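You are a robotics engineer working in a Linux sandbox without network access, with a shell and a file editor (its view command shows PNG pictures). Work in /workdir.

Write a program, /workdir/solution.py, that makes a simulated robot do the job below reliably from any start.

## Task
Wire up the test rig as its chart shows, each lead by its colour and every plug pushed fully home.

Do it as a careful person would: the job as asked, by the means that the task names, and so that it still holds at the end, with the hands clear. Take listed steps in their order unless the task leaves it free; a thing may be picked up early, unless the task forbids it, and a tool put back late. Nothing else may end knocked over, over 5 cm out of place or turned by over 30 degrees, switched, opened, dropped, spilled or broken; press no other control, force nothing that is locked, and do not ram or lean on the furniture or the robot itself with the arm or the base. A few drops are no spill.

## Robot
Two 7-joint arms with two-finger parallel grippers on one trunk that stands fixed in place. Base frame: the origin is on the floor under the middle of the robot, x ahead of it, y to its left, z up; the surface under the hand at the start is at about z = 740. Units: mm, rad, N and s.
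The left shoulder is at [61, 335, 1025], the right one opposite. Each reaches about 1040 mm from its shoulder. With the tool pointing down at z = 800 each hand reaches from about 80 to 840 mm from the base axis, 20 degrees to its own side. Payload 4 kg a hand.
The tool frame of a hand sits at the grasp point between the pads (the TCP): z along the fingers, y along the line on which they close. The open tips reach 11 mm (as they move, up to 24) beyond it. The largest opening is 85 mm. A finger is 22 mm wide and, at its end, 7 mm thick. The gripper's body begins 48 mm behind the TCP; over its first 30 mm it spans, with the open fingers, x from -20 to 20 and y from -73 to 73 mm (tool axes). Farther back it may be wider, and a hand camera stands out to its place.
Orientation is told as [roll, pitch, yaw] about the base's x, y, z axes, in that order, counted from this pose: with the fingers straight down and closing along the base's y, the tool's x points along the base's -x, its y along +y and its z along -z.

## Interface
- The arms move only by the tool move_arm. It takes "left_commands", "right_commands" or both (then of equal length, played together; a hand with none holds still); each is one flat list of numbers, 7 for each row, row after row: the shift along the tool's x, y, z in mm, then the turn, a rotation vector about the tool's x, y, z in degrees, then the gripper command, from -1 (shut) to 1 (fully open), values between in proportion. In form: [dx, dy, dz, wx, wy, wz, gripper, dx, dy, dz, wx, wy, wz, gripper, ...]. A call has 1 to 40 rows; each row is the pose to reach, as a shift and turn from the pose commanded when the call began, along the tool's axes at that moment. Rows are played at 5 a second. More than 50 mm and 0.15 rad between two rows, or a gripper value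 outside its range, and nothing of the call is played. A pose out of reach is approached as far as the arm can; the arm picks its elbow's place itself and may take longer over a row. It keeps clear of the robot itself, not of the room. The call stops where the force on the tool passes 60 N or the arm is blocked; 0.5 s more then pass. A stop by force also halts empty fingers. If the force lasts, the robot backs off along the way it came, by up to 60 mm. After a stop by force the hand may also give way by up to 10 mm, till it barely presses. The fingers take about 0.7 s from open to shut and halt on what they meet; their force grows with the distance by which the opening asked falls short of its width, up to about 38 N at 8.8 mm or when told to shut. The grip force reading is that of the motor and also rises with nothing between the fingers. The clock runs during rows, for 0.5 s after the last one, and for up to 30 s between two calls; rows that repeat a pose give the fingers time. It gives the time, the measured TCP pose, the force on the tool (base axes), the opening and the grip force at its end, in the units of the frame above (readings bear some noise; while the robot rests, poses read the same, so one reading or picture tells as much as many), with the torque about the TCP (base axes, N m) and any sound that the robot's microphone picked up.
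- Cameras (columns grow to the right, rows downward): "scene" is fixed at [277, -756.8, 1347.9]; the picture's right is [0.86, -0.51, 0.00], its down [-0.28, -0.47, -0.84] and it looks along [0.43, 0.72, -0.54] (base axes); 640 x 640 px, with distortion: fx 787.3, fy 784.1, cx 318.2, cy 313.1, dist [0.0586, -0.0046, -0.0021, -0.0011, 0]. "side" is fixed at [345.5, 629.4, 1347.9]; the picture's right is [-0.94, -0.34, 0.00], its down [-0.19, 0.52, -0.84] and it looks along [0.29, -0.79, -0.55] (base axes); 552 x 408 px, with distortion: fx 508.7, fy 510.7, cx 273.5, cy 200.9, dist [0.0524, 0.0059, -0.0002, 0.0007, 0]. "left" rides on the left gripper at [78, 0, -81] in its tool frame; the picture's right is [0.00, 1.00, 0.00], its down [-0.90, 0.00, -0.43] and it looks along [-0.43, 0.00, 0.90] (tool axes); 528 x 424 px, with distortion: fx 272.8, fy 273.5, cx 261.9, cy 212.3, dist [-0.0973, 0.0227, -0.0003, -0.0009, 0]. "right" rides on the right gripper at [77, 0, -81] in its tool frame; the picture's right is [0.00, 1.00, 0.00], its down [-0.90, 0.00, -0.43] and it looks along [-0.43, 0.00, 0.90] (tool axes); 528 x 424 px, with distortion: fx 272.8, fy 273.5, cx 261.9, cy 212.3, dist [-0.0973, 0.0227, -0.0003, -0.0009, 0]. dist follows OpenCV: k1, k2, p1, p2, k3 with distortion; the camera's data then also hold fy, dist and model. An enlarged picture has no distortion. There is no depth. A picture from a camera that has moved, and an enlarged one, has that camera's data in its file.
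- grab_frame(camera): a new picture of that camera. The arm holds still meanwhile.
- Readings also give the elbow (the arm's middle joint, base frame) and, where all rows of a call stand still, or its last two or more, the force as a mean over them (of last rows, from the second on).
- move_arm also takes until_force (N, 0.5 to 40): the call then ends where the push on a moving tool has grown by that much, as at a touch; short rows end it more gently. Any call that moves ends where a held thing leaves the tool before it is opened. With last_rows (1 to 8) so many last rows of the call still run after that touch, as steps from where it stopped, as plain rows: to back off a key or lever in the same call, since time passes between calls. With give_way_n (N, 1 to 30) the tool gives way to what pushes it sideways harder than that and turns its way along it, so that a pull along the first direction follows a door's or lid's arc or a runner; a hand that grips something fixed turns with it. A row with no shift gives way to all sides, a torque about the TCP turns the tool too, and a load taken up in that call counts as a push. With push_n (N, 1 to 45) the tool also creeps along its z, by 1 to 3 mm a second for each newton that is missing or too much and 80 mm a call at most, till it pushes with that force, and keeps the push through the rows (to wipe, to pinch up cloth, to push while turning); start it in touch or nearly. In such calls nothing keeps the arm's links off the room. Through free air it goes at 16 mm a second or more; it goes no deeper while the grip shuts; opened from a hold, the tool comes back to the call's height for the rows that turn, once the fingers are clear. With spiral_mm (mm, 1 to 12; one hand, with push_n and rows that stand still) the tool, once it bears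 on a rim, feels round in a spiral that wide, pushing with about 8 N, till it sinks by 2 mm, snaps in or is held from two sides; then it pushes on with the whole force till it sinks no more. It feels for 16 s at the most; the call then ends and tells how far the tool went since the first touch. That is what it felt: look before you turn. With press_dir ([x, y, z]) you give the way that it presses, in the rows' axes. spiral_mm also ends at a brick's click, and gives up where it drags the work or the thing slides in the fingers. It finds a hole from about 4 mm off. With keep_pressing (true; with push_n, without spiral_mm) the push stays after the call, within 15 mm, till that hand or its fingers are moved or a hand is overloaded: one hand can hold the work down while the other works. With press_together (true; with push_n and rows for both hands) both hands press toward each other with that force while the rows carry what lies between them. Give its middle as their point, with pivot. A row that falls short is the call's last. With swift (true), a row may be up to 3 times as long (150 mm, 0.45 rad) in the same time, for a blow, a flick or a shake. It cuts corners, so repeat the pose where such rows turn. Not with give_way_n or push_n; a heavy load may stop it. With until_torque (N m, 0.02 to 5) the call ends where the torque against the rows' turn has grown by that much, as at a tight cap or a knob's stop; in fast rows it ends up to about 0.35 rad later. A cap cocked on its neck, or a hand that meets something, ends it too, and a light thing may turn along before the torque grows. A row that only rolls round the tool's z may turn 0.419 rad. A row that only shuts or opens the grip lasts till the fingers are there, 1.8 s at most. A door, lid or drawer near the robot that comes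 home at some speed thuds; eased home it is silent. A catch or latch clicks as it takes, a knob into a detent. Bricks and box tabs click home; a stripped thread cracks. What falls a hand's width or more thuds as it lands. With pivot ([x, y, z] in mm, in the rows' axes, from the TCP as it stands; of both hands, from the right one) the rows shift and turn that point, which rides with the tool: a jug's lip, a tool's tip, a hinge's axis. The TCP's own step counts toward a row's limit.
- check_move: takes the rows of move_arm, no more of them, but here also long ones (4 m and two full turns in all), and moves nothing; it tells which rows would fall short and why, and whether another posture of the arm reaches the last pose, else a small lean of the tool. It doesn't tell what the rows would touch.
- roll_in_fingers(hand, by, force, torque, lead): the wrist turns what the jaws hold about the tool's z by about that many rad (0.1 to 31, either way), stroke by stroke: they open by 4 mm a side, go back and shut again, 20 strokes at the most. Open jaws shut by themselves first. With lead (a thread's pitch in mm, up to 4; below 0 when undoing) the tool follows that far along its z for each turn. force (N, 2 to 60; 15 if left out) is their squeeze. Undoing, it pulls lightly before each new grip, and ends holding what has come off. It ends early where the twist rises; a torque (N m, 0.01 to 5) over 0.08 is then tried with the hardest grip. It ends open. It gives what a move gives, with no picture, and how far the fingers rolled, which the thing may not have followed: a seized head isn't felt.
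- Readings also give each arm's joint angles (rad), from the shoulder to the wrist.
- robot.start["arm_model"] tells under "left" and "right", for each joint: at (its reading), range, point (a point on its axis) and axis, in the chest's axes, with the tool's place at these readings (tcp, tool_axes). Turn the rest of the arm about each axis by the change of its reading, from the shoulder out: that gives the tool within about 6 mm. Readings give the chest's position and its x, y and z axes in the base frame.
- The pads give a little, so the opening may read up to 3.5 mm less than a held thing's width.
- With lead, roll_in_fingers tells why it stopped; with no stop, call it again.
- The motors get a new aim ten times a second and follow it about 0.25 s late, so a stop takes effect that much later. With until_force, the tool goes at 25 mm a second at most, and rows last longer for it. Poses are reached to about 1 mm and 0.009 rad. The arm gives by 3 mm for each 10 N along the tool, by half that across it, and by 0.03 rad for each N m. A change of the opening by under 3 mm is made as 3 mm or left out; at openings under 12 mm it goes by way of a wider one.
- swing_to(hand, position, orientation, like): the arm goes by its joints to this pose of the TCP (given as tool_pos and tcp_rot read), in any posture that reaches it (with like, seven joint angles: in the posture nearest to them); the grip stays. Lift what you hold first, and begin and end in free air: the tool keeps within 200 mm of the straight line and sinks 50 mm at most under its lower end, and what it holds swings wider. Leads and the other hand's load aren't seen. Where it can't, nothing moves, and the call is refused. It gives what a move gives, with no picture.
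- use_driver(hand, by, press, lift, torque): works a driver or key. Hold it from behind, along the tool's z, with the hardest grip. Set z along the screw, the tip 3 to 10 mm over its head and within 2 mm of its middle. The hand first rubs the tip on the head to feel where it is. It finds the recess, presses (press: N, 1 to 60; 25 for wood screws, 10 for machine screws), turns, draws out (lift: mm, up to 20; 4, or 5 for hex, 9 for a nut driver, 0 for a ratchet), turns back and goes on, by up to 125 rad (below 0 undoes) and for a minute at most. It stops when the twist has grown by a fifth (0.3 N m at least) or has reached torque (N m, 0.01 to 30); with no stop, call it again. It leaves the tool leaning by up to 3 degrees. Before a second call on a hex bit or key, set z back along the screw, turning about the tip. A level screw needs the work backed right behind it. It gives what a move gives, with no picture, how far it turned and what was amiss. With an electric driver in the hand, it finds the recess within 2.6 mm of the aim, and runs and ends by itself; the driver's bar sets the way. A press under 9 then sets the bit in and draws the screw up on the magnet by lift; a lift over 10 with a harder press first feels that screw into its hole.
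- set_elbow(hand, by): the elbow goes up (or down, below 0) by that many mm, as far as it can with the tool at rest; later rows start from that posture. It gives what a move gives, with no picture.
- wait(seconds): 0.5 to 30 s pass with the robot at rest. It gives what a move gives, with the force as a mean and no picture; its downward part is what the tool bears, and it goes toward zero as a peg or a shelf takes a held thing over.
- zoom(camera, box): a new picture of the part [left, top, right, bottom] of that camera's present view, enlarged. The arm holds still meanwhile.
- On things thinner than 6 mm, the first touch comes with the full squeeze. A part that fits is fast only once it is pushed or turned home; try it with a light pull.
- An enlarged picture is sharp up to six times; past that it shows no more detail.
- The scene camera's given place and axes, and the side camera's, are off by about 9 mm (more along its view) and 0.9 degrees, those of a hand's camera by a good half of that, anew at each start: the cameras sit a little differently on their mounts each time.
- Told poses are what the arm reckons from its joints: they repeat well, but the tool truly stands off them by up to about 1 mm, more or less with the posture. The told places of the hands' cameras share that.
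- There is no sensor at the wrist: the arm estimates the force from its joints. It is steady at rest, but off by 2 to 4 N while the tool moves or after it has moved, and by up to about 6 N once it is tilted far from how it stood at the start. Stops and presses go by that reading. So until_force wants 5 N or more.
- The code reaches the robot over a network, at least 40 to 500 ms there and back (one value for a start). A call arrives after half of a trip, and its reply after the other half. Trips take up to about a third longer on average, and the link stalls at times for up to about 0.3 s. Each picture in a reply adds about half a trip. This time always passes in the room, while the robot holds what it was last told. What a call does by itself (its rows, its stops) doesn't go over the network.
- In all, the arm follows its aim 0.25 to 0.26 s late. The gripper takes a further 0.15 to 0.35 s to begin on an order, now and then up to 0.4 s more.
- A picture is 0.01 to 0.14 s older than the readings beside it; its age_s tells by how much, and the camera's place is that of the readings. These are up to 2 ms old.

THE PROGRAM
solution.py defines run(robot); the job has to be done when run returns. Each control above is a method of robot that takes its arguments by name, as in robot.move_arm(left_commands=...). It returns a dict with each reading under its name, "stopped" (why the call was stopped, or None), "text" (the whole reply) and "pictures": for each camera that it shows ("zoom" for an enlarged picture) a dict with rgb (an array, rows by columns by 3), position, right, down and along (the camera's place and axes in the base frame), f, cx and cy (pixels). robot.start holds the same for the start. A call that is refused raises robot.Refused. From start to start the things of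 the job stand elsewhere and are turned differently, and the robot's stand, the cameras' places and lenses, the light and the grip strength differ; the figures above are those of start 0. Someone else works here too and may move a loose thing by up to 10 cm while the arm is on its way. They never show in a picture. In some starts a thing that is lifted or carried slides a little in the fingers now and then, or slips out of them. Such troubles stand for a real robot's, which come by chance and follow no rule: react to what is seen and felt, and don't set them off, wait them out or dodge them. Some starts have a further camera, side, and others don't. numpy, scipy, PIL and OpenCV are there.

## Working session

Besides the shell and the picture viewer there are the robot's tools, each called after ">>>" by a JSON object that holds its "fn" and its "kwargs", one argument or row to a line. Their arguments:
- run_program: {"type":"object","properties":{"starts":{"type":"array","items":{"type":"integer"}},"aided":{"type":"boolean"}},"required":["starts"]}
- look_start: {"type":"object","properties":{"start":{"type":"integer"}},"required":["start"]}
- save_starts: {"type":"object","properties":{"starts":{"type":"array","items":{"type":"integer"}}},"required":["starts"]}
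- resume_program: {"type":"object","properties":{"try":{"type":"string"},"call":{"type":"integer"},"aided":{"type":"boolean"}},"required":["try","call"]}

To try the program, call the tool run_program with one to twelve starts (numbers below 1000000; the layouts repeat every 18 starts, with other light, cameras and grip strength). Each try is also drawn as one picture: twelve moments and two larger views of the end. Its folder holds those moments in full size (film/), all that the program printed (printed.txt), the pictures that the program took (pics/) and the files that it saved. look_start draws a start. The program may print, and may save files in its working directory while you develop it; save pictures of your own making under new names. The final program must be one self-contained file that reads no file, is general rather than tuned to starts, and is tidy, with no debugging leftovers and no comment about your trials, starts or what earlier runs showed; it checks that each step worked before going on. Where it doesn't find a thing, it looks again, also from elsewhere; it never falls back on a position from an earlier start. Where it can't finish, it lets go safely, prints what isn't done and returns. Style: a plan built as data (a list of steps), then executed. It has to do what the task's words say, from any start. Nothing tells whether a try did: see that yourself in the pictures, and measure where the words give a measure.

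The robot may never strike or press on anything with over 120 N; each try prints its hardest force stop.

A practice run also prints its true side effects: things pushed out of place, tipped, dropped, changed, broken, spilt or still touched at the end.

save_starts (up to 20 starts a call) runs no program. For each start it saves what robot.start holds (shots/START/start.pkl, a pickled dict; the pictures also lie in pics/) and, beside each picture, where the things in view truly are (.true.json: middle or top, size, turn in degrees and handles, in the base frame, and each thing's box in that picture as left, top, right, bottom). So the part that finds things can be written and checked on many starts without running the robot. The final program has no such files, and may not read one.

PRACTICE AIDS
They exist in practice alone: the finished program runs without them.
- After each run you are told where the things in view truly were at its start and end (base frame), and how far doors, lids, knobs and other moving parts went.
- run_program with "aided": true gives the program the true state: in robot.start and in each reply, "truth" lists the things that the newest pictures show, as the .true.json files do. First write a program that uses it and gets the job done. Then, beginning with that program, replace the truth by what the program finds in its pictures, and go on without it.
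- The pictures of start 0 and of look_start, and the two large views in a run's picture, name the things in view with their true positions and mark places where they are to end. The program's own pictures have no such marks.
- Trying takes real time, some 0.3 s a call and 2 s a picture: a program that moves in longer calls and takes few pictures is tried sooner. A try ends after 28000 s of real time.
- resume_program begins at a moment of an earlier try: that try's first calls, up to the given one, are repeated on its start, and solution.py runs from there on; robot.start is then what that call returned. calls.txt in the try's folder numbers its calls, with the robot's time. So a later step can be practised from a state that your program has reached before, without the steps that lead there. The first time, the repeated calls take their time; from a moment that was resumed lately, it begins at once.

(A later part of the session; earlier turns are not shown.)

```bash
cd /workdir && ls src dev runs | head -100 && wc -l src/* && cat src/a_base.py
```

```text
dev:
build.sh
c1.py
c2.py
cal0.pkl
e1.py
e2.py
e3.py
e4.py
e5.py
e6.py
e7.py
hullv.py
kin.py
load.py
mont.py
mp.py
obs.pkl
s1.py
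s2.py
t_board.py
t_col.py
t_dims.py
t_gap.py
t_geo.py
t_lead.py
t_p4.py
t_plug.py
t_plug2.py
t_plug3.py
t_rig.py
xh.py
xlib.py

runs:
002_start0
003_start0
004_start0
005_start0
006_start0
007_start0
008_start0
009_start1
009_start12
009_start13
009_start14
009_start16
009_start7
010_start0
010_start14
011_start0
012_start0
012_start14

src:
a_base.py
b_rig.py
c_chart.py
d_lead.py
e_plug.py
f_poses.py
g_job.py
h_plan.py
y_dbg.py
z_hull.py
z_mech.py
z_survey.py
  386 src/a_base.py
  114 src/b_rig.py
   61 src/c_chart.py
  129 src/d_lead.py
  184 src/e_plug.py
  101 src/f_poses.py
  383 src/g_job.py
   43 src/h_plan.py
   69 src/y_dbg.py
   35 src/z_hull.py
  119 src/z_mech.py
   26 src/z_survey.py
 1650 total
"""Wire up the test rig as its chart shows, with two hands and their cameras.

Units are mm, N and degrees. A pose is a 4 x 4 matrix in the base frame.
"""
import cv2
import numpy as np
from scipy.ndimage import gaussian_filter1d
from scipy.optimize import least_squares
from scipy.sparse import coo_matrix
from scipy.sparse.csgraph import dijkstra
from scipy.spatial import cKDTree
from scipy.spatial.transform import Rotation

# --------------------------------------------------------------------------
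# What the robot and the parts are like
# --------------------------------------------------------------------------

HANDS = ("left", "right")
OTHER = {"left": "right", "right": "left"}
SIDE = {"left": 1.0, "right": -1.0}
TABLE_Z = 740.0
UP = np.array([0.0, 0.0, 1.0])

PAD_CORNER = np.array([11.0, 0.0, 24.0])  # tool frame, on the camera's side
POSTURE = (-0.3, 0.55, -1.0, 1.4, 0.45, 1.45, 2.48)  # joint angles: elbow out, fingers down
LENS = np.array([77.5, 0.0, -81.0])  # tool frame
LENS_AXES = np.array([[0, 1, 0], [-0.902, 0, -0.431], [-0.431, 0, 0.902]])
LENS_F, LENS_CENTRE, LENS_SIZE = 273.0, np.array([262.0, 212.0]), np.array([528, 424])

# Balls (x, y, z, radius) that cover a hand with its fingers nearly shut.
HAND_BALLS = np.array(
    [(0, side * y, z, radius) for side in (1, -1) for y, z, radius in
     ((8, 13, 15), (12, -8, 16), (24, -30, 22), (37, -52, 22), (47, -72, 22), (22, -90, 25))]
    + [(0, 0, -65, 25), (0, 0, -125, 42), (0, 0, -165, 42), (0, 0, -210, 42), (0, 0, -260, 48), (0, 0, -310, 55),
       (78, 0, -98, 22), (52, 0, -115, 15), (62, 28, -158, 26), (62, -28, -158, 26), (-42, 0, -107, 28)], float)
SHOULDER, WRIST = np.array([61.0, 335.0, 1025.0]), np.array([0.0, 0.0, -310.0])

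# The rig's frame lies in the controller's socket B: x to the rear, y to the left.
SOCKETS = {
    "motor A": (28.1, -89.3, 29.8),
    "motor B": (0.1, -89.3, 29.8),
    "motor C": (-27.9, -89.3, 29.8),
    "controller A": (28.0, 0.0, 0.0),
    "controller B": (0.0, 0.0, 0.0),
    "controller C": (-28.0, 0.0, 0.0),
    "controller RX": (-22.1, 54.3, 0.0),
    "receiver CH2": (-35.2, 121.6, -15.9),
    "receiver CH1": (-35.2, 151.7, -15.9),
    "servo IN": (40.0, 167.7, 14.2),
}
SLOTS = ("controller RX", "receiver CH2", "receiver CH1", "servo IN")
RIG_HEIGHT = 49.2  # of the rig's frame over the table
BOARD_Z = -39.0
BOARD_X, BOARD_Y = (-80.0, 70.0), (-135.0, 195.0)

# Hue, its spread, and the saturation from which a pixel counts.
COLOURS = {
    "blue": (224.0, 14.0, 0.38),
    "yellow": (47.0, 7.0, 0.52),
    "orange": (20.0, 6.5, 0.56),
    "green": (140.0, 26.0, 0.32),
    "purple": (266.0, 17.0, 0.32),
}
WOOD = (32.0, 7.0, 0.36)
BRASS = (31.0, 12.0, 0.42)


class Trouble(Exception):
    """A step did not do what it should."""


# --------------------------------------------------------------------------
# Geometry
# --------------------------------------------------------------------------

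def pose(rotation=None, position=(0, 0, 0)):
    result = np.eye(4)
    if rotation is not None:
        result[:3, :3] = rotation
    result[:3, 3] = position
    return result


def turn(axis, degrees):
    return Rotation.from_euler(axis, degrees, degrees=True).as_matrix()


def spin(vector):
    return Rotation.from_rotvec(vector).as_matrix()


def spin_of(rotation):
    return Rotation.from_matrix(rotation).as_rotvec()


def carry(frame, points):
    """Points given in a frame, told in the frame's parent."""
    return np.asarray(points, float) @ frame[:3, :3].T + frame[:3, 3]


def inverse(frame):
    return pose(frame[:3, :3].T, -frame[:3, :3].T @ frame[:3, 3])


def shifted(frame, shift):
    return pose(frame[:3, :3], frame[:3, 3] + shift)


def backed(tool, distance):
    return shifted(tool, -distance * tool[:3, 2])


def between(first, second, share):
    step = spin_of(first[:3, :3].T @ second[:3, :3])
    return pose(first[:3, :3] @ spin(share * step), first[:3, 3] + share * (second[:3, 3] - first[:3, 3]))


def unit(vector):
    return vector / np.linalg.norm(vector, axis=-1, keepdims=True)


def heading(vector):
    return np.degrees(np.arctan2(vector[1], vector[0]))


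def wrap(angle, period=360.0):
    return (angle + period / 2) % period - period / 2


def grid(*axes):
    return np.stack(np.meshgrid(*axes, indexing="ij"), -1).astype(float)


def aim(yaw, lean=0.0, roll=0.0):
    """Fingers down and turned by yaw; the wrist leans to the camera's side and rolls to the right."""
    return turn("z", yaw) @ turn("x", roll) @ turn("y", -lean) @ np.diag([-1.0, 1.0, -1.0])


def tool_at(rotation, point, offset=PAD_CORNER):
    """The tool pose that brings a point of the tool to a point of the room."""
    return pose(rotation, np.asarray(point, float) - rotation @ offset)


def tool_seeing(rotation, point, distance, angle=10.0):
    """The tool pose whose camera has a point that far off, clear of the fingers."""
    sight = np.array([-np.sin(np.radians(angle)), 0.0, np.cos(np.radians(angle))])
    return tool_at(rotation, point, LENS + distance * sight)


def hands_gap(first, second):
    """The room between two hands at these tool poses."""
    centres = carry(first, HAND_BALLS[:, :3])[:, None] - carry(second, HAND_BALLS[:, :3])
    return (np.linalg.norm(centres, axis=-1) - HAND_BALLS[:, 3, None] - HAND_BALLS[:, 3]).min()


def stretch(hand, tool):
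    """How far the wrist is from the shoulder."""
    return np.linalg.norm(carry(tool, WRIST) - SHOULDER * [1, SIDE[hand], 1])


# --------------------------------------------------------------------------
# Pictures
# --------------------------------------------------------------------------

class Camera:
    """What has been learnt of a hand's camera: its seat and its white."""

    def __init__(self):
        self.seat = np.eye(4)
        self.white = None

    def learn_white(self, rgb):
        pixels = rgb.reshape(-1, 3).astype(np.float32)
        top, low = pixels.max(1), pixels.min(1)
        pale = (top > np.percentile(top, 55)) & (low > 0.62 * top)
        self.white = np.median(pixels[pale if pale.any() else top > 0], axis=0)


class View:
    """A picture with its geometry, and the tools as they stood."""

    def __init__(self, picture, hand, camera, tools, widths):
        self.hand, self.camera, self.tools, self.widths = hand, camera, tools, widths
        self.rgb = picture["rgb"]
        self.size = np.array(self.rgb.shape[1::-1])
        self.told = pose(np.array([picture[k] for k in ("right", "down", "along")]).T, picture["position"])
        self.focal = np.array([picture["f"], picture.get("fy", picture["f"])], float)
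        self.centre = np.array([picture["cx"], picture["cy"]], float)
        self.dist = np.array(picture.get("dist", np.zeros(5)), float)
        self.cache = {}

    @property
    def frame(self):
        return self.told @ self.camera.seat

    @property
    def eye(self):
        return self.frame[:3, 3]

    def project(self, points, seat=None):
        frame = self.frame if seat is None else self.told @ seat
        local = (np.asarray(points, float) - frame[:3, 3]) @ frame[:3, :3]
        flat = local[..., :2] / np.maximum(local[..., 2:], 1e-3)
        if self.dist.any():
            square = np.minimum((flat ** 2).sum(-1, keepdims=True), 2.5)
            flat = flat * (1 + self.dist[0] * square + self.dist[1] * square ** 2)
        return self.centre + self.focal * flat

    def scale(self, point):
        """Pixels for a millimetre at a point."""
        return self.focal[0] / max((point - self.eye) @ self.frame[:3, 2], 1.0)

    def holds(self, pixels, margin=0):
        return ((pixels >= margin) & (pixels <= self.size - 1 - margin)).all(-1)

    def hsv(self):
        if "hsv" not in self.cache:
            smooth = cv2.GaussianBlur(self.rgb.astype(np.float32), (0, 0), 1.0 if self.focal[0] > 600 else 0.6)
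            self.cache["hsv"] = cv2.cvtColor((smooth + 1) / self.camera.white, cv2.COLOR_RGB2HSV)
        return self.cache["hsv"]

    def tone(self):
        """The colours on a scale where dark and light edges count about alike."""
        if "tone" not in self.cache:
            smooth = cv2.GaussianBlur(self.rgb.astype(np.float32), (0, 0), 0.9)
            self.cache["tone"] = np.sqrt((smooth + 6) / self.camera.white)
        return self.cache["tone"]

    def likeness(self, colour):
        """For each pixel, from 0 to 1, how well it fits a colour."""
        if colour not in self.cache:
            hue, spread, least = colour
            h, s, v = cv2.split(self.hsv())
            near = np.exp(-0.5 * (wrap(h - hue) / spread / 1.25) ** 4)
            self.cache[colour] = (near * ramp(s, least, 0.1) * ramp(v, 0.07, 0.04)).astype(np.float32)
        return self.cache[colour]

    def read(self, image, points):
        """The values that an image of this view has at points of the room."""
        return sample(image, self.project(points))


def ramp(values, middle, half):
    return np.clip((values - middle + half) / (2 * half), 0.0, 1.0)


def sample(image, pixels):
    """Bilinear values at pixels of any shape; zero outside the image."""
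    flat = np.clip(pixels.reshape(-1, 2), -9, 9999).astype(np.float32)
    count = len(flat)
    flat = np.vstack([flat, np.zeros((-count % 1024, 2), np.float32)]).reshape(-1, 1024, 2)
    values = cv2.remap(image, flat, None, cv2.INTER_LINEAR, borderMode=cv2.BORDER_CONSTANT)
    return values.reshape(-1, *image.shape[2:])[:count].reshape(pixels.shape[:-1] + image.shape[2:])


def disc(radius):
    size = 2 * int(round(radius)) + 1
    return cv2.getStructuringElement(cv2.MORPH_ELLIPSE, (size, size))


# --------------------------------------------------------------------------
# The arms
# --------------------------------------------------------------------------

class Arms:
    """Moves both hands by poses, and keeps their latest readings."""

    def __init__(self, robot):
        self.robot = robot
        self.readings = dict(robot.start)
        self.cameras = {hand: Camera() for hand in HANDS}
        self.commanded = {hand: self.tool(hand) for hand in HANDS}
        self.opening = {hand: min(85.0, self.width(hand)) for hand in HANDS}
        self.heard = ""

    def tool(self, hand):
        angles = Rotation.from_euler("xyz", self.readings[hand + "_tcp_rot"]).as_matrix()
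        return pose(angles @ aim(0), self.readings[hand + "_tool_pos"])

    def width(self, hand):
        return float(self.readings[hand + "_grip_width"])

    def force(self, hand):
        return np.array(self.readings[hand + "_ft_force"], float)

    def note(self, reply):
        self.readings.update(reply)
        self.heard += " ".join(line for line in reply.get("text", "").splitlines() if "heard" in line)
        return reply

    def rows(self, hand, poses):
        back, numbers = inverse(self.commanded[hand]), []
        for target in poses:
            step = back @ target
            numbers += [*step[:3, 3], *np.degrees(spin_of(step[:3, :3])), self.opening[hand] / 42.5 - 1]
        return [float(number) for number in numbers]

    def play(self, tracks, **options):
        """One call: a list of poses for each hand. Returns why it stopped."""
        commands = {hand + "_commands": self.rows(hand, track) for hand, track in tracks.items()}
        reply = self.note(self.robot.move_arm(**commands, **options))
        for hand, track in tracks.items():
            self.commanded[hand] = self.tool(hand) if reply["stopped"] else track[-1]
        return reply["stopped"]

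    def tracks(self, waypoints, step, swing):
        hands = [hand for hand in HANDS if any(hand in waypoint for waypoint in waypoints)]
        now = {hand: self.commanded[hand] for hand in hands}
        tracks = {hand: [] for hand in hands}
        for waypoint in waypoints:
            goal = {**now, **waypoint}
            gaps = [inverse(now[hand]) @ goal[hand] for hand in hands]
            need = max(max(np.linalg.norm(gap[:3, 3]) / step,
                           np.linalg.norm(spin_of(gap[:3, :3])) / swing) for gap in gaps)
            count = int(np.ceil(need - 1e-6)) or int(waypoint is waypoints[-1])
            for hand in hands:
                tracks[hand] += [between(now[hand], goal[hand], (k + 1) / count) for k in range(count)]
            now = goal
        return tracks

    def gap(self, *waypoints):
        """The least room between the hands on the way through waypoints."""
        tracks = self.tracks([{**self.commanded, **waypoints[0]}, *waypoints[1:]], 20.0, 0.08)
        return min(hands_gap(left, right) for left, right in zip(tracks["left"], tracks["right"]))

    def move(self, *waypoints, step=40.0, swing=0.13, rest=0, **options):
        """Go through waypoints, each a dict of poses by hand, in free air."""
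        if self.gap(*waypoints) < min(self.gap({}) - 3.0, 0.0):
            raise Trouble("the hands would touch")
        tracks = self.tracks(waypoints, step, swing)
        tracks = {hand: track + track[-1:] * rest for hand, track in tracks.items()}
        for first in range(0, len(next(iter(tracks.values()))), 40):
            stopped = self.play({hand: track[first:first + 40] for hand, track in tracks.items()}, **options)
            short = [hand for hand in tracks if self.lag(hand) > 5.0]
            if short and not stopped:
                self.play({hand: [self.commanded[hand]] * 2 for hand in short})
                short = [hand for hand in tracks if self.lag(hand) > 5.0]
            if stopped or short:
                self.commanded.update({hand: self.tool(hand) for hand in short})
                raise Trouble(stopped or "the %s hand fell short of its aim" % short[0])

    def reaches(self, hand, *poses):
        reply = self.robot.check_move(**{hand + "_commands": self.rows(hand, poses)})
        return "would fall short" not in reply["text"]

    def swing(self, hand, target):
        """Go to a pose by the joints, into the posture that the work is done in."""
        angles = Rotation.from_matrix(target[:3, :3] @ aim(0).T).as_euler("xyz")
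        self.note(self.robot.swing_to(hand=hand, position=target[:3, 3].tolist(), orientation=angles.tolist(),
                                      like=list(POSTURE)))
        self.commanded[hand] = self.tool(hand)

    def in_posture(self, hand):
        return (np.abs(np.array(self.readings[hand + "_joint angles"]) - POSTURE) < 1.6).all()

    def lag(self, hand):
        gap = inverse(self.commanded[hand]) @ self.tool(hand)
        return max(np.linalg.norm(gap[:3, 3]), 100 * np.linalg.norm(spin_of(gap[:3, :3])))

    def grip(self, hand, opening):
        self.opening[hand] = opening
        self.play({hand: [self.commanded[hand]] * 3})
        return self.width(hand)

    def view(self, hand, picture):
        camera = self.cameras[hand]
        if camera.white is None:
            camera.learn_white(picture["rgb"])
        return View(picture, hand, camera, {h: self.tool(h) for h in HANDS}, {h: self.width(h) for h in HANDS})

    def look(self, hand):
        return self.view(hand, self.note(self.robot.grab_frame(camera=hand))["pictures"][hand])

    def zoom(self, hand, points, margin):
        """An enlarged picture that holds these points with a margin in mm."""
        lens = self.tool(hand) @ pose(LENS_AXES.T, LENS) @ self.cameras[hand].seat
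        local = carry(inverse(lens), np.atleast_2d(points))
        depth = np.maximum(local[:, 2:], 30.0)
        pixels, pad = LENS_CENTRE + LENS_F * local[:, :2] / depth, LENS_F * margin / depth
        low, high = (pixels - pad).min(0), (pixels + pad).max(0)
        half = LENS_SIZE / 2 * np.clip(((high - low) / LENS_SIZE).max(), 1 / 6, 1.0)
        middle = np.clip((low + high) / 2, half, LENS_SIZE - half)
        box = [int(round(value)) for value in (*(middle - half), *(middle + half))]
        return self.view(hand, self.note(self.robot.zoom(camera=hand, box=box))["pictures"]["zoom"])
```

```bash
cd /workdir && cat src/f_poses.py src/h_plan.py src/y_dbg.py
```

```text
# --------------------------------------------------------------------------
# Where the hands go
# --------------------------------------------------------------------------

HUB = np.array([560.0, 0.0, 990.0])  # where plugs pass from hand to hand, in free air
TRAVEL_Z = 960.0
OPEN = 26.0
STRETCH = (295.0, 700.0)


def inward(hand, degrees):
    """The yaw that points a hand's fingers toward the other side."""
    return -SIDE[hand] * degrees


def rest_pose(hand):
    return pose(aim(inward(hand, 25), 35), [500, SIDE[hand] * 270, 1020])


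def raised(tool):
    return shifted(tool, UP * max(0.0, TRAVEL_Z - tool[2, 3]))


def within_reach(hand, *tools):
    return all(STRETCH[0] < stretch(hand, tool) < STRETCH[1] for tool in tools)


def grip_on(kind, lean=50.0):
    """The tool's pose in a plug's frame: the pads on its body, clear of its front."""
    return tool_at(aim(0, lean), [-1.0, 0.0, 6.5 if kind.flat else 8.0])


def squared(held):
    """A plug's pose in the tool's frame, once the pads have centred it and set it straight."""
    axis, across = unit(held[:3, 2] * [1, 0, 1]), np.array([0.0, 1.0, 0.0])
    return pose(np.stack([np.cross(across, axis), across, axis], 1), held[:3, 3] * [1, 0, 1])


def holds_well(kind, held):
    """Whether the pads have enough of a plug, and leave its front free."""
    tool = inverse(held)
    ahead, _, height = carry(tool, PAD_CORNER)
    lean = np.arctan2(tool[0, 2], -tool[2, 2])
    covered = kind.length - height - (ahead / np.tan(lean) if ahead > 0 else -ahead * np.tan(lean))
    return height > 2.5 and covered > 6.0 and 30 < np.degrees(lean) < 66


class Room:
    """The rig and the chart, as points that the hands keep away from."""

    def __init__(self, rig, chart, wired):
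        blocks = [(BOARD_X, BOARD_Y, (BOARD_Z, BOARD_Z))] + [zip(c.min(0), c.max(0)) for c in HOUSINGS.values()]
        blocks += [((-45, 45), (-100, 170), (0, 110))] * wired
        points = [carry(rig, box(*[np.linspace(low, high, int((high - low) / 8) + 2) for low, high in block]))
                  for block in blocks]
        face = grid(np.arange(-210, 211, 10), np.arange(0, 301, 10)).reshape(-1, 2)
        self.tree = cKDTree(np.vstack(points + [carry(chart, on_chart(face))]))

    def gap(self, tool):
        return (self.tree.query(carry(tool, HAND_BALLS[:, :3]))[0] - HAND_BALLS[:, 3]).min()


def cord_grips(line, others, room):
    """Tool poses that pinch a lying cord, each with its cost: near the bend and clear of all else is best."""
    middle = len(line) // 2
    outward = unit(2 * line[middle] - line[middle - 40] - line[middle + 40] + 1e-6)
    out = line[middle - 20:middle + 21] @ outward
    bend = middle - 20 + int(round(np.nonzero(out > out.max() - 3)[0].mean()))
    grips = []
    for offset in (0, -5, 5, -10, 10, -16, 16, -24, 24, -34, 34):
        spot, along = line[bend + offset] * [1, 1, 0] + UP * TABLE_Z, line[bend + offset + 8] - line[bend + offset - 8]
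        strangers = np.vstack([others, line[:bend + offset - 35], line[bend + offset + 35:]])
        for yaw in (heading(along), heading(-along)):
            near = np.abs((strangers - spot) @ turn("z", yaw))
            crowded = ((near[:, 0] < 13) & (near[:, 1] < 21)).sum() > 1
            for lean in (30, 15):
                tool = tool_at(aim(yaw, lean), spot - turn("z", yaw)[:, 0])
                cost = abs(offset) + (30 - lean) / 3 + max(0, abs(yaw) - 55) / 2 + 100 * crowded
                if abs(yaw) < 125 and room.gap(tool) > 2:
                    grips.append((cost, tool))
    return sorted(grips, key=lambda grip: grip[0])


def plug_grips(hand, kind, plug, yaw, lean):
    """Tool poses that take a hanging plug from about a heading, the best fitting first."""
    twist = np.clip(wrap(heading(plug[:3, 0]) - yaw, 180), -25, 25)
    turns = (twist, twist / 2) if kind.flat else [inward(hand, more) for more in (0, 10, 20, -12)]
    for share in (1.0, 0.5, 0.0):
        axis = share * plug[:3, 2] + (1 - share) * UP
        for change in turns:
            for more in (0, 6, -6):
                yield pose(upright(yaw + change, axis), plug[:3, 3]) @ grip_on(kind, lean + more)


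def watch_poses(hand, point, room, other):
    """Poses from which an empty hand sees a point of the rig from low down and from its own side."""
    tools = [tool_seeing(aim(inward(hand, yaw), lean), point, distance, angle)
             for yaw in (55, 65, 45, 72) for distance in (330, 390) for lean, angle in ((48, 20), (40, 28), (30, 28))]
    return [tool for tool in tools if within_reach(hand, tool) and room.gap(tool) > 20 and hands_gap(tool, other) > 25]


# --------------------------------------------------------------------------
# The plan
# --------------------------------------------------------------------------

SETBACKS = 5  # borne for each lead, and for the survey


def steps_for(lead):
    """The steps that are left for a lead, as (lead, action, further arguments)."""
    steps = []
    if not lead.home:
        if not lead.held:
            steps += [(lead, Job.pick_up)] * (not lead.by_cord) + [(lead, Job.take_first)]
        steps += [(lead, Job.take_second)] * (len(lead.held) < 2) + [(lead, Job.measure_plugs)]
    elif len(lead.home) + len(lead.held) < 2:
        return []
    return steps + [(lead, Job.plug_in, hand) for hand in ("right", "left") if hand not in lead.home]


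def make_plan(job):
    if not job.leads:
        return [(None, Job.survey_rig), (None, Job.read_wiring)] if job.setbacks < SETBACKS else []
    plan = [step for lead in job.leads if lead.setbacks < SETBACKS for step in steps_for(lead)]
    return plan + [(None, Job.inspect), (None, Job.stand_clear)] * (not job.inspected)


def execute(job, plan):
    for lead, action, *arguments in plan:
        job.lead = lead
        action(job, *([lead] if lead else []), *arguments)


def run(robot):
    job = Job(robot)
    while plan := make_plan(job):
        try:
            execute(job, plan)
        except (Trouble, robot.Refused) as trouble:
            print("setback:", trouble)
            (job.lead or job).setbacks += 1
            if job.setbacks >= SETBACKS or job.lead and job.lead.setbacks >= SETBACKS:
                return
            job.take_stock()
import pickle, functools, traceback
np.set_printoptions(precision=1, suppress=True, linewidth=200)
DBG = dict(n=0, step='', job=None, calls=0)
def _t(): return DBG['job'].arms.readings['time_s']
def keep(name, v, extra=None):
    pickle.dump(dict(extra=extra, pic=dict(rgb=v.rgb, right=v.told[:3,0], down=v.told[:3,1], along=v.told[:3,2], position=v.told[:3,3], f=v.focal[0], fy=v.focal[1], cx=v.centre[0], cy=v.centre[1], dist=v.dist), hand=v.hand, tools=v.tools, widths=v.widths, white=v.camera.white, seat=v.camera.seat), open(name + '.pkl', 'wb'))
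    return v
def tplugs(a, colour):
    return [(np.array(t['centre']), t['yaw'], t['tilt']) for t in a.readings.get('truth', []) if t['name'] == colour + ' plug']
def notes(a):
    return [l[:260] for l in a.readings.get('text', '').split('\n') if not l.startswith(('left_', 'right_', 'chest', 'time')) and 'joints allow' not in l]
def _view(self, hand, picture, _old=Arms.view):
    v = _old(self, hand, picture); DBG['n'] += 1; job = DBG['job']; c = job.lead.colour if job.lead else ''
    return keep('%03d_%s_%s_%s' % (DBG['n'], c, DBG['step'], hand), v, dict(truth=tplugs(self, c), colour=c, rig=job.rig, chart=job.chart, held=dict(job.lead.held) if job.lead else None, sockets=job.lead.sockets if job.lead else None))
Arms.view = _view
def _note(self, reply, _old=Arms.note):
    r = _old(self, reply); DBG['calls'] += 1
    n = [l for l in notes(self) if l and not l.startswith(('stops so far', 'Picture', 'picture'))]
    if n and (reply.get('stopped') or 'heard' in reply.get('text', '') or 'reach' in reply.get('text', '')): print('      ! c%d' % DBG['calls'], n)
    if DBG.get('press'):
        job, hand = DBG['job'], DBG['press']; lead = job.lead; p = self.tool(hand) @ lead.held[hand]; s = job.seat_of(lead, hand)
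        print('        tip', (carry(p, lead.kind.tip) - s[:3, 3]).round(2), 'rot', np.degrees(spin_of(p[:3, :3] @ s[:3, :3].T)), 'F', self.force(hand), 'cmd', self.commanded[hand][:3, 3] - self.tool(hand)[:3, 3], self.width(hand))
    return r
Arms.note = _note
def _init(self, robot, _old=Job.__init__):
    _old(self, robot); DBG['job'] = self
Job.__init__ = _init
def _wrap(name, top):
    old = getattr(Job, name)
    @functools.wraps(old)
    def f(self, *a, **k):
        if top:
            DBG['step'] = name.replace('_', '') + ''.join(x[0].upper() for x in a if isinstance(x, str))
            print('[%.0f s c%d p%d] %s %s %s' % (_t(), DBG['calls'], DBG['n'], name, self.lead.colour if self.lead else '', [x for x in a if isinstance(x, str)]), 'w', self.arms.width('left'), self.arms.width('right'))
        if name == 'press': DBG['press'] = a[1]
        if name == 'settle': DBG['press'] = a[0]
        try: r = old(self, *a, **k)
        finally: DBG['press'] = None
        if name == 'fit_held' and r is not None:
            t = inverse(r) @ self.arms.tool(a[1]); tr = min(tplugs(self.arms, a[0].colour), key=lambda p: np.linalg.norm(p[0] - r[:3, 3]), default=None)
            print('    held', a[1], 'corner', carry(t, PAD_CORNER), 'lean %.1f' % np.degrees(np.arctan2(t[0, 2], -t[2, 2])), 'agree', DBG['agree'], 'err', tr and carry(r, [0, 0, 5.5]) - tr[0])
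        elif name == 'fit_held': print('    held NONE', DBG['agree'])
        if name == 'socket_views': print('    rings', r[1])
        if name == 'survey_rig': print('    rig', self.rig[:3, 3], heading(self.rig[:3, 0]))
        return r
    setattr(Job, name, f)
for _n in dir(Job):
    if _n in ('survey_rig', 'read_wiring', 'pick_up', 'take_first', 'take_second', 'measure_plugs', 'plug_in', 'inspect', 'take_stock', 'stand_clear', 'lay_down', 'unplug', 'push_home', 'relocate_rig', 'drag_clear'): _wrap(_n, True)
    if _n in ('press', 'settle', 'fit_held', 'socket_views'): _wrap(_n, False)
def fit_plug(*a, _old=fit_plug, **k):
    r = _old(*a, **k); DBG['agree'] = ['%d/%d' % (x.sum(), len(x)) for x in r[1]]; return r
def find_plugs(view, colour, kind, guess, reach, _old=find_plugs):
    r = _old(view, colour, kind, guess, reach); tr = tplugs(DBG['job'].arms, colour); R = turn('z', heading(guess[:3, 0])).T
    print('    p%d plugs' % DBG['n'], [(R @ (p[:3, 3] - guess[:3, 3]), 'tilt', R @ p[:3, 2] * 57, 'yaw %d' % wrap(heading(p[:3, 0]) - heading(guess[:3, 0])), 'err', min((R @ (carry(p, [0, 0, 5.5]) - t[0]) for t in tr), key=np.linalg.norm, default=None)) for p in r], 'true', [R @ (t[0] - guess[:3, 3] - [0, 0, 5.5]) for t in tr] if len(r) < 1 else '')
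    return r
def cord_shift(*a, _old=cord_shift):
    r = _old(*a); print('    cord shift', r, 'at', a[2].mean(0)); return r
def cord_grips(*a, _old=cord_grips):
    r = _old(*a); print('    line', len(a[0]), 'grips', [(round(c), round(heading(-t[:3, 0]))) for c, t in r[:3]]); return r
def _grip(self, hand, opening, _old=Arms.grip):
    w = _old(self, hand, opening); print('    grip', hand, opening, '->', w, 'corner', carry(self.tool(hand), PAD_CORNER)); return w
Arms.grip = _grip
def _move(self, *w, _old=Arms.move, **k):
    g = self.gap(*w)
    if g < 8: print('    gap %.1f' % g)
    try: return _old(self, *w, **k)
    except Trouble as e:
        print('    MOVE', e, traceback.extract_stack()[-2].name, traceback.extract_stack()[-2].lineno, [(h, w[-1][h][:3, 3] - self.tool(h)[:3, 3], round(stretch(h, w[-1][h])), np.array(self.readings[h + '_joint angles'])) for h in w[-1]]); raise
Arms.move = _move
```

```bash
cd /workdir && cat src/g_job.py
```

```text
# --------------------------------------------------------------------------
# The steps of the job
# --------------------------------------------------------------------------

class Lead:
    """A lead, its two sockets by the hand that serves each, and how far it has come."""

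    def __init__(self, colour, ends):
        self.colour = colour
        self.kind = FLAT if ends[0] in SLOTS else ROUND
        self.sockets = dict(zip(HANDS, sorted(ends, key=lambda name: -SOCKETS[name][1])))
        self.seen_at = None  # where it last lay
        self.by_cord = None  # the hand that holds its cord
        self.held = {}  # by hand: the plug's pose in the tool's frame
        self.home = set()  # the hands whose plugs are fully in
        self.loose = set()  # the hands whose plugs stand in their sockets, not fully in
        self.setbacks = 0


class Job:
    def __init__(self, robot):
        self.arms = Arms(robot)
        self.rig = self.chart = self.table = self.lead = None
        self.leads = []
        self.setbacks = 0
        self.inspected = False

    def socket(self, name):
        return self.rig @ pose(None, SOCKETS[name])

    def room(self):
        return Room(self.rig, self.chart, any(lead.home for lead in self.leads))

    def travel(self, goals, **options):
        """Take hands to poses by a way that is high over the table and keeps them apart."""
        arms = self.arms
        rise = {hand: raised(arms.commanded[hand]) for hand in goals}
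        over = {hand: raised(goal) for hand, goal in goals.items()}
        apart = {hand: shifted(rise[hand], [-20, SIDE[hand] * 70, 0]) for hand in goals}
        routes = [[rise, over, goals], [apart, over, goals]]
        routes += [[rise, {hand: over[hand]}, over, goals] for hand in goals]
        arms.move(*max(routes, key=lambda route: min(arms.gap(*route), 15.0)), step=45, **options)

    def stand_clear(self):
        self.travel({hand: rest_pose(hand) for hand in HANDS})

    # ---- looking around

    def overview(self, shift=(0, 0, 0), lean=5):
        goals = {hand: pose(aim(0, lean), np.array([520, SIDE[hand] * 190, 1040]) + np.multiply(shift, [1, SIDE[hand], 1]))
                 for hand in HANDS}
        for hand in HANDS:
            if not self.arms.in_posture(hand):
                self.arms.swing(hand, shifted(goals[hand], [-60, SIDE[hand] * 60, 0]))
        self.travel(goals, rest=1)
        return [self.arms.look(hand) for hand in HANDS]

    def survey_rig(self):
        """Find the board, then measure the sockets from several sides with both cameras."""
        for shift in ((0, 0, 0), (70, -40, 30), (-40, 60, 40)):
            self.wide = self.overview(shift)
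            rig = find_board(self.wide)
            if rig is not None:
                break
        else:
            raise Trouble("the rig is not in sight")
        spots = {"left": carry(rig, [0, 165, 0]), "right": carry(rig, [0, -95, 10])}
        points = carry(rig, list(SOCKETS.values()))
        points, yaw, views = {"left": points[3:], "right": points[:7]}, heading(rig[:3, 0]), []
        for turns, lean, far in (((30, 25), 8, 250), ((-25, -30), 8, 250), ((-35, 35), 38, 230), ((0, 0), 38, 250)):
            far += 15 * self.setbacks
            self.arms.move({hand: tool_seeing(aim(yaw + change, lean), spots[hand], far)
                            for hand, change in zip(HANDS, turns)}, step=45, rest=1)
            views += [self.arms.zoom(hand, points[hand], 22) for hand in HANDS]
        self.rig = fit_rig(views, rig)

    def read_wiring(self):
        place = np.array([-80, 20, 240]) + self.setbacks * np.array([12, -10, -8])
        self.arms.move({hand: pose(aim(0, 46), carry(self.rig, place + [0, SIDE[hand] * 140, 0])) for hand in HANDS},
                       step=45, rest=1)
        views = [self.arms.look(hand) for hand in HANDS]
        self.chart = find_chart(views, self.rig)
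        leads = [Lead(colour, ends) for colour, ends in read_chart(views, self.chart).items()]
        self.leads = sorted(leads, key=lambda lead: (
            lead.kind.flat, SOCKETS[lead.sockets["right"]][1], -SOCKETS[lead.sockets["right"]][0]))
        self.map_table(self.wide + views)
        for lead in self.leads:
            print("%s: %s to %s" % (lead.colour, lead.sockets["right"], lead.sockets["left"]))

    def map_table(self, views):
        self.table = TableMap(views, self.rig, self.chart, (640, -30), (340, 520))

    def look_at_lead(self, lead, place):
        """Look closely, and again if only a part shows. Returns the lead's line and the map, or None."""
        for _ in range(3):
            hand = "left" if place[1] > self.rig[1, 3] + 20 else "right"
            aims = [tool_seeing(aim(0, lean), place, 250) for lean in (10, 22, 34, 0)]
            tool = next((tool for tool in aims if within_reach(hand, tool)), None)
            if tool is None:
                return None
            self.arms.opening.update({hand: 24.0, OTHER[hand]: OPEN})
            self.travel({hand: tool, OTHER[hand]: rest_pose(OTHER[hand])}, rest=1)
            view = self.arms.zoom(hand, place, 140)
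            table = TableMap([view], self.rig, self.chart, place[:2], (220, 220))
            line = table.trace(lead.colour)
            if line is None:
                return None
            if 0.85 < len(line) / LEAD_LENGTH < 1.3 and view.holds(view.project(line), 10).all():
                return line, table
            place = line.mean(0)
        return None

    def find_lead(self, lead):
        for shift in (None, (0, 0, 0), (60, 110, 0)):
            if shift is not None:
                self.map_table(self.overview(shift))
            places = [lead.seen_at] if shift is None and lead.seen_at is not None else self.table.hints(lead.colour)
            for place in places:
                found = self.look_at_lead(lead, place)
                if found:
                    lead.seen_at = found[0].mean(0)
                    return found
        raise Trouble("the %s lead is not in sight" % lead.colour)

    # ---- getting a plug into each hand

    def pick_up(self, lead):
        """Pinch the cord at its bend and lift it, so that both plugs hang free."""
        arms = self.arms
        line, table = self.find_lead(lead)
        hand = table.views[0].hand
        grips = [tool for _, tool in cord_grips(line, table.others(lead.colour), self.room())
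                 if within_reach(hand, tool)]
        down = next((tool for tool in grips[:8] if arms.reaches(hand, shifted(tool, 55 * UP), tool)), None)
        if down is None:
            raise Trouble("the %s lead lies where it can't be gripped" % lead.colour)
        spot = carry(down, PAD_CORNER)
        arms.move({hand: shifted(down, 55 * UP)}, rest=1)
        shift = cord_shift(arms.zoom(hand, spot, 50), lead.colour, line[np.linalg.norm(line - spot, axis=1) < 45])
        if shift is None:
            raise Trouble("the %s lead is no longer where it was" % lead.colour)
        down = shifted(down, shift)
        arms.move({hand: shifted(down, 14 * UP)}, step=25)
        arms.play(arms.tracks([{hand: shifted(down, 3 * UP)}, {hand: shifted(down, -5 * UP)}], 2, 0.1), until_force=5)
        if carry(arms.tool(hand), PAD_CORNER)[2] > TABLE_Z + 3.5:
            raise Trouble("the fingers met something over the table")
        if not 0.15 < arms.grip(hand, 0) < 6:
            raise Trouble("the fingers did not get the %s cord" % lead.colour)
        lead.by_cord = hand
        to_plugs = unit((line[0] + line[-1]) / 2 - spot) * [1, 1, 0]
        lifted = shifted(arms.commanded[hand], 90 * to_plugs + 210 * UP)
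        high = shifted(between(lifted, self.hang_pose(lead), 0.4), 60 * UP)
        arms.move({hand: shifted(arms.commanded[hand], 50 * to_plugs + 100 * UP)}, {hand: lifted}, step=30)
        arms.move({hand: high})

    def hang_pose(self, lead):
        hand = lead.by_cord
        yaw = inward(hand, 45)
        return tool_at(aim(yaw, 30, inward(hand, 20)), HUB + turn("z", yaw) @ [-15, 0, 124 if lead.kind.flat else 132])

    def take(self, lead, hand, guess, lean, choose):
        """Close in on a hanging plug, looking again till it hangs still in front of the fingers, and grip it."""
        arms, kind, yaw = self.arms, lead.kind, heading(guess[:3, 0])
        other = arms.commanded[OTHER[hand]]
        for back, aside, reach in ((75, 0, 60), (110, 35, 100), (110, -25, 100)):
            arms.move({hand: backed(guess @ pose(None, [0, SIDE[hand] * aside, 0]) @ grip_on(kind, lean), back)}, rest=1)
            view = arms.zoom(hand, carry(guess, [0, 0, 8]), reach)
            plug = choose(find_plugs(view, lead.colour, kind, guess, reach))
            if plug is not None:
                break
        else:
            raise Trouble("no %s plug hangs in sight" % lead.colour)
        for look in range(7):
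            grip = next((tool for tool in plug_grips(hand, kind, plug, yaw, lean)
                         if hands_gap(tool, other) > 4 and stretch(hand, backed(tool, 40)) > STRETCH[0]), None)
            if grip is None:
                raise Trouble("the %s plug hangs where it can't be taken" % lead.colour)
            aside = np.linalg.norm((inverse(grip) @ arms.commanded[hand])[:2, 3])
            if look and aside < 5.0 and moved < 3.0:
                break
            arms.move(*[{hand: backed(grip, back)} for back in ((70, 40) if aside > 20 else (40,))], step=25, rest=1)
            view = arms.zoom(hand, carry(plug, [0, 0, 6]), 32)
            again = min(find_plugs(view, lead.colour, kind, plug, 25), default=None,
                        key=lambda found: np.linalg.norm(found[:3, 3] - plug[:3, 3]))
            if again is None:
                raise Trouble("the %s plug has left the view" % lead.colour)
            moved = np.linalg.norm(np.cross(again[:3, 3] - plug[:3, 3], unit(plug[:3, 3] - view.eye)))
            plug = again
        else:
            raise Trouble("the %s plug does not come to rest" % lead.colour)
        arms.move({hand: backed(grip, 20)}, {hand: grip}, step=12, rest=1)
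        if abs(arms.grip(hand, 0) - kind.width) > 1.8:
            arms.grip(hand, OPEN)
            arms.move({hand: backed(grip, 50)}, step=20)
            raise Trouble("the fingers did not get the %s plug" % lead.colour)
        lead.held[hand] = squared(inverse(arms.tool(hand)) @ plug)

    def let_go(self, hand, opening=OPEN):
        self.arms.grip(hand, opening)
        self.arms.move({hand: backed(self.arms.commanded[hand], 45)}, step=15)

    def take_first(self, lead):
        """The free hand takes the plug that hangs farther from the hand that holds the cord."""
        holder, hand = lead.by_cord, OTHER[lead.by_cord]
        guess, far = pose(upright(inward(hand, 45)), HUB), turn("z", inward(holder, 45))[:, 0]
        self.arms.opening[hand] = OPEN
        self.arms.move({holder: self.hang_pose(lead), hand: backed(guess @ grip_on(lead.kind), 75)}, rest=6)
        self.take(lead, hand, guess, 50, lambda plugs: max(plugs, key=lambda plug: plug[:3, 3] @ far, default=None))
        lead.by_cord = None
        self.let_go(holder)

    def take_second(self, lead):
        """The other plug now hangs from the first: below it if the cord is thin, beside it if it is stiff."""
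        arms, (holder,) = self.arms, lead.held
        hand = OTHER[holder]
        if lead.kind.flat:
            hold = tool_at(aim(0, 8, inward(holder, 20)), HUB + [0, SIDE[holder] * 20, 75])
            guess, lean = pose(upright(inward(hand, 8)), HUB + [0, 0, -90]), 46
        else:
            hold = pose(upright(inward(holder, 45)), HUB) @ inverse(lead.held[holder])
            toward = -turn("z", inward(hand, 45))[:, 0]
            guess, lean = pose(upright(inward(hand, 58), UP + 0.22 * toward), HUB + 45 * toward - 58 * UP), 44
        arms.opening[hand] = OPEN
        aside = shifted(arms.commanded[hand], [-40, SIDE[hand] * 110, -40])
        arms.move({hand: aside}, {holder: hold, hand: backed(guess @ grip_on(lead.kind, lean), 75)}, rest=4)
        corner = carry(hold, PAD_CORNER)
        self.take(lead, hand, guess, lean, lambda plugs: min(
            (plug for plug in plugs if np.linalg.norm(plug[:3, 3] - corner) > 28),
            key=lambda plug: plug[2, 3], default=None))

    def fit_held(self, lead, hand, views, shifts, degrees):
        """The pose in the room of the plug in a hand, or None if the views do not agree on one."""
        expected = self.arms.tool(hand) @ squared(lead.held[hand])
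        prior, fits = near_to(expected, shifts, degrees), []
        for ahead, up, tilt in ((0, 0, 0), (0, -5, 0), (4, 0, -12), (-4, 0, 12), (0, 5, 0), (5, -4, 0), (-5, -4, 0)):
            fits.append(fit_plug(views, lead.colour, lead.kind, expected @ pose(turn("y", tilt), [ahead, 0, up]), prior))
            if all(agree.sum() > max(25, 0.6 * len(agree)) for agree in fits[-1][1]):
                break
        plug, agreement = max(fits, key=lambda fit: sum(np.sqrt(agree.sum()) for agree in fit[1]))
        return plug if all(agree.sum() > max(12, 0.3 * len(agree)) for agree in agreement) else None

    def measure_plugs(self, lead):
        """Hold the plugs side by side, and see with both cameras how each sits in its fingers."""
        arms = self.arms
        places = {hand: pose(upright(inward(hand, 45)), HUB + [0, SIDE[hand] * 55, 0]) for hand in HANDS}
        arms.move({hand: places[hand] @ inverse(lead.held[hand]) for hand in HANDS}, step=30, rest=1)
        for hand in HANDS:
            views = [arms.zoom(eye, carry(places[hand], [0, 0, 5]), 26) for eye in HANDS]
            plug = self.fit_held(lead, hand, views, (8, 0.7, 8), (1.5, 15, 2))
            if plug is None or not holds_well(lead.kind, inverse(arms.tool(hand)) @ plug):
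                del lead.held[hand]
                self.let_go(hand)
                raise Trouble("the %s plug sits badly in the %s hand" % (lead.colour, hand))
            lead.held[hand] = inverse(arms.tool(hand)) @ plug

    # ---- plugging in

    def seat_of(self, lead, hand):
        """The pose of a hand's plug when it is home."""
        yaw = 0 if lead.kind.flat else inward(hand, 45 if hand == "right" else 25)
        return self.socket(lead.sockets[hand]) @ pose(turn("z", yaw))

    def over_socket(self, lead, hand, height):
        """The tool pose that has the plug's tip at a height over its socket."""
        return shifted(self.seat_of(lead, hand), UP * (height + lead.kind.nose)) @ inverse(lead.held[hand])

    def socket_views(self, name):
        """A view from each hand, each shifted so that the socket lies just where it is seen."""
        point, views, rings = self.socket(name)[:3, 3], [], 0
        for hand in HANDS:
            view = self.arms.zoom(hand, point + 16 * UP, 27)
            for pixel in find_rings(view, self.rig, 3.0, [name]).values():
                view.centre, rings = view.centre + pixel - view.project(point), rings + 1
            views.append(view)
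        return views, rings

    def bring_over(self, lead, hand):
        """Bring a plug over its socket, and the other hand to where it sees that from the side."""
        arms, other = self.arms, OTHER[hand]
        hover, socket = self.over_socket(lead, hand, 6), self.socket(lead.sockets[hand])
        if other in lead.held:
            beside = socket @ pose(turn("z", inward(other, 45)), [-40, 135, 60] if lead.kind.flat else [-20, 105, 55])
            watch = beside @ inverse(lead.held[other])
            above = {hand: shifted(hover, [-30, 0, 100]), other: shifted(watch, [-30, 0, 70])}
            arms.move(above, {hand: shifted(hover, 25 * UP), other: shifted(watch, 10 * UP)}, step=35)
        else:
            choices = watch_poses(other, socket[:3, 3], self.room(), hover)
            if not choices:
                raise Trouble("there is no place from which to see %s" % lead.sockets[hand])
            watch = choices[3 * lead.setbacks % len(choices) if lead.loose else 0]
            arms.move({other: shifted(arms.commanded[other], [-40, SIDE[other] * 50, 30])},
                      {hand: shifted(hover, 40 * UP), other: watch}, step=35)
        arms.move({hand: hover, other: watch}, step=15, rest=1)

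    def settle(self, hand, target, point):
        """Correct a hand's pose till a point of its tool is where it should be."""
        arms = self.arms
        for _ in range(4):
            error = target @ inverse(arms.tool(hand))
            if np.linalg.norm((carry(target, point) - carry(arms.tool(hand), point))[:2]) < 0.3:
                return
            arms.play({hand: [error @ arms.commanded[hand]] * 2})

    def press(self, lead, hand):
        """Push a plug straight down, step by step, and ease off. Returns whether it snapped home."""
        arms, tip = self.arms, carry(lead.held[hand], lead.kind.tip)
        start, asked, idle = arms.tool(hand), arms.commanded[hand], arms.force(hand)[2]
        level, arms.heard = self.socket(lead.sockets[hand])[2, 3], ""
        for _ in range(24):
            tool = arms.tool(hand)
            depth, push = level - carry(tool, tip)[2], arms.force(hand)[2] - idle
            if "snap" in arms.heard or push > (11 if depth < 2.5 else 36) or depth > lead.kind.nose + 2.5:
                break
            goal = shifted(start, UP * (carry(tool, tip)[2] - carry(start, tip)[2] - 3.0))
            if arms.play({hand: [between(arms.commanded[hand], goal @ inverse(tool) @ arms.commanded[hand], 0.8)]}):
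                break
        arms.play({hand: [shifted(asked, UP * (arms.tool(hand)[2, 3] - start[2, 3]))] * 2})
        return "snap" in arms.heard

    def plug_in(self, lead, hand):
        """Line the plug up with its socket by sight, press it home and let go."""
        arms, name = self.arms, lead.sockets[hand]
        self.bring_over(lead, hand)
        for _ in range(6):
            views, rings = self.socket_views(name)
            plug = self.fit_held(lead, hand, views, (3, 1.5, 3), (1.5, 5, 2))
            if plug is None or not rings:
                raise Trouble("the %s plug and %s can't be seen together" % (lead.colour, name))
            lead.held[hand] = inverse(arms.tool(hand)) @ plug
            if np.linalg.norm((inverse(self.over_socket(lead, hand, 6)) @ arms.tool(hand))[:3, 3]) < 3.5:
                low = self.over_socket(lead, hand, 1.5)
                arms.move({hand: low}, rest=1)
                self.settle(hand, low, carry(lead.held[hand], lead.kind.tip))
                if self.press(lead, hand):
                    del lead.held[hand]
                    lead.home.add(hand)
                    return self.let_go(hand, lead.kind.width + 6.5)
            arms.move({hand: self.over_socket(lead, hand, 6)}, step=8, rest=1)
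        raise Trouble("the %s plug does not go into %s" % (lead.colour, name))

    def standing(self, lead, hand, views):
        """How high a plug stands out of its socket, or None if the views show none there."""
        seat = self.seat_of(lead, hand)
        fits = [fit_plug(views, lead.colour, lead.kind, shifted(seat, height * UP), near_to(seat, (1, 1, 20), (3, 3, 3)))
                for height in (0, 4)]
        plug, agreement = max(fits, key=lambda fit: sum(agree.sum() for agree in fit[1]))
        return plug[2, 3] - seat[2, 3] if max(agree.sum() for agree in agreement) > 30 else None

    def inspect(self):
        """Look at every plug that was pushed in, from both sides."""
        middle, room = carry(self.rig, [-10, 40, 10]), self.room()
        goals = {}
        for hand in HANDS:
            goals[hand] = tool_seeing(aim(inward(hand, 50), 40), carry(self.rig, [-10, 40 + SIDE[hand] * 60, 10]), 370, 22)
        self.travel(goals, rest=1)
        for group in (ROUND, FLAT):
            leads = [lead for lead in self.leads if lead.kind is group]
            points = [self.socket(name)[:3, 3] + 10 * UP for lead in leads for name in lead.sockets.values()]
            views = [self.arms.zoom(hand, points, 22) for hand in HANDS]
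            for lead in leads:
                for hand in HANDS:
                    print(lead.colour, hand, self.standing(lead, hand, views))
        self.inspected = True

    # ---- after a setback

    def take_stock(self):
        """Find out what the hands still hold, and move them out of whatever they touch."""
        arms, lead = self.arms, self.lead
        for hand in HANDS:
            arms.commanded[hand] = arms.tool(hand)
            if lead and hand in lead.held and abs(arms.width(hand) - lead.kind.width) > 1.8:
                del lead.held[hand]
            if lead and hand == lead.by_cord and arms.width(hand) < 0.15:
                lead.by_cord = None
        for hand in HANDS:
            if lead and (hand in lead.held or hand == lead.by_cord):
                if arms.commanded[hand][2, 3] < TRAVEL_Z:
                    arms.move({hand: shifted(arms.commanded[hand], 25 * UP)}, step=10)
            elif arms.opening[hand] < 15 or arms.commanded[hand][2, 3] < 850:
                self.let_go(hand)
```

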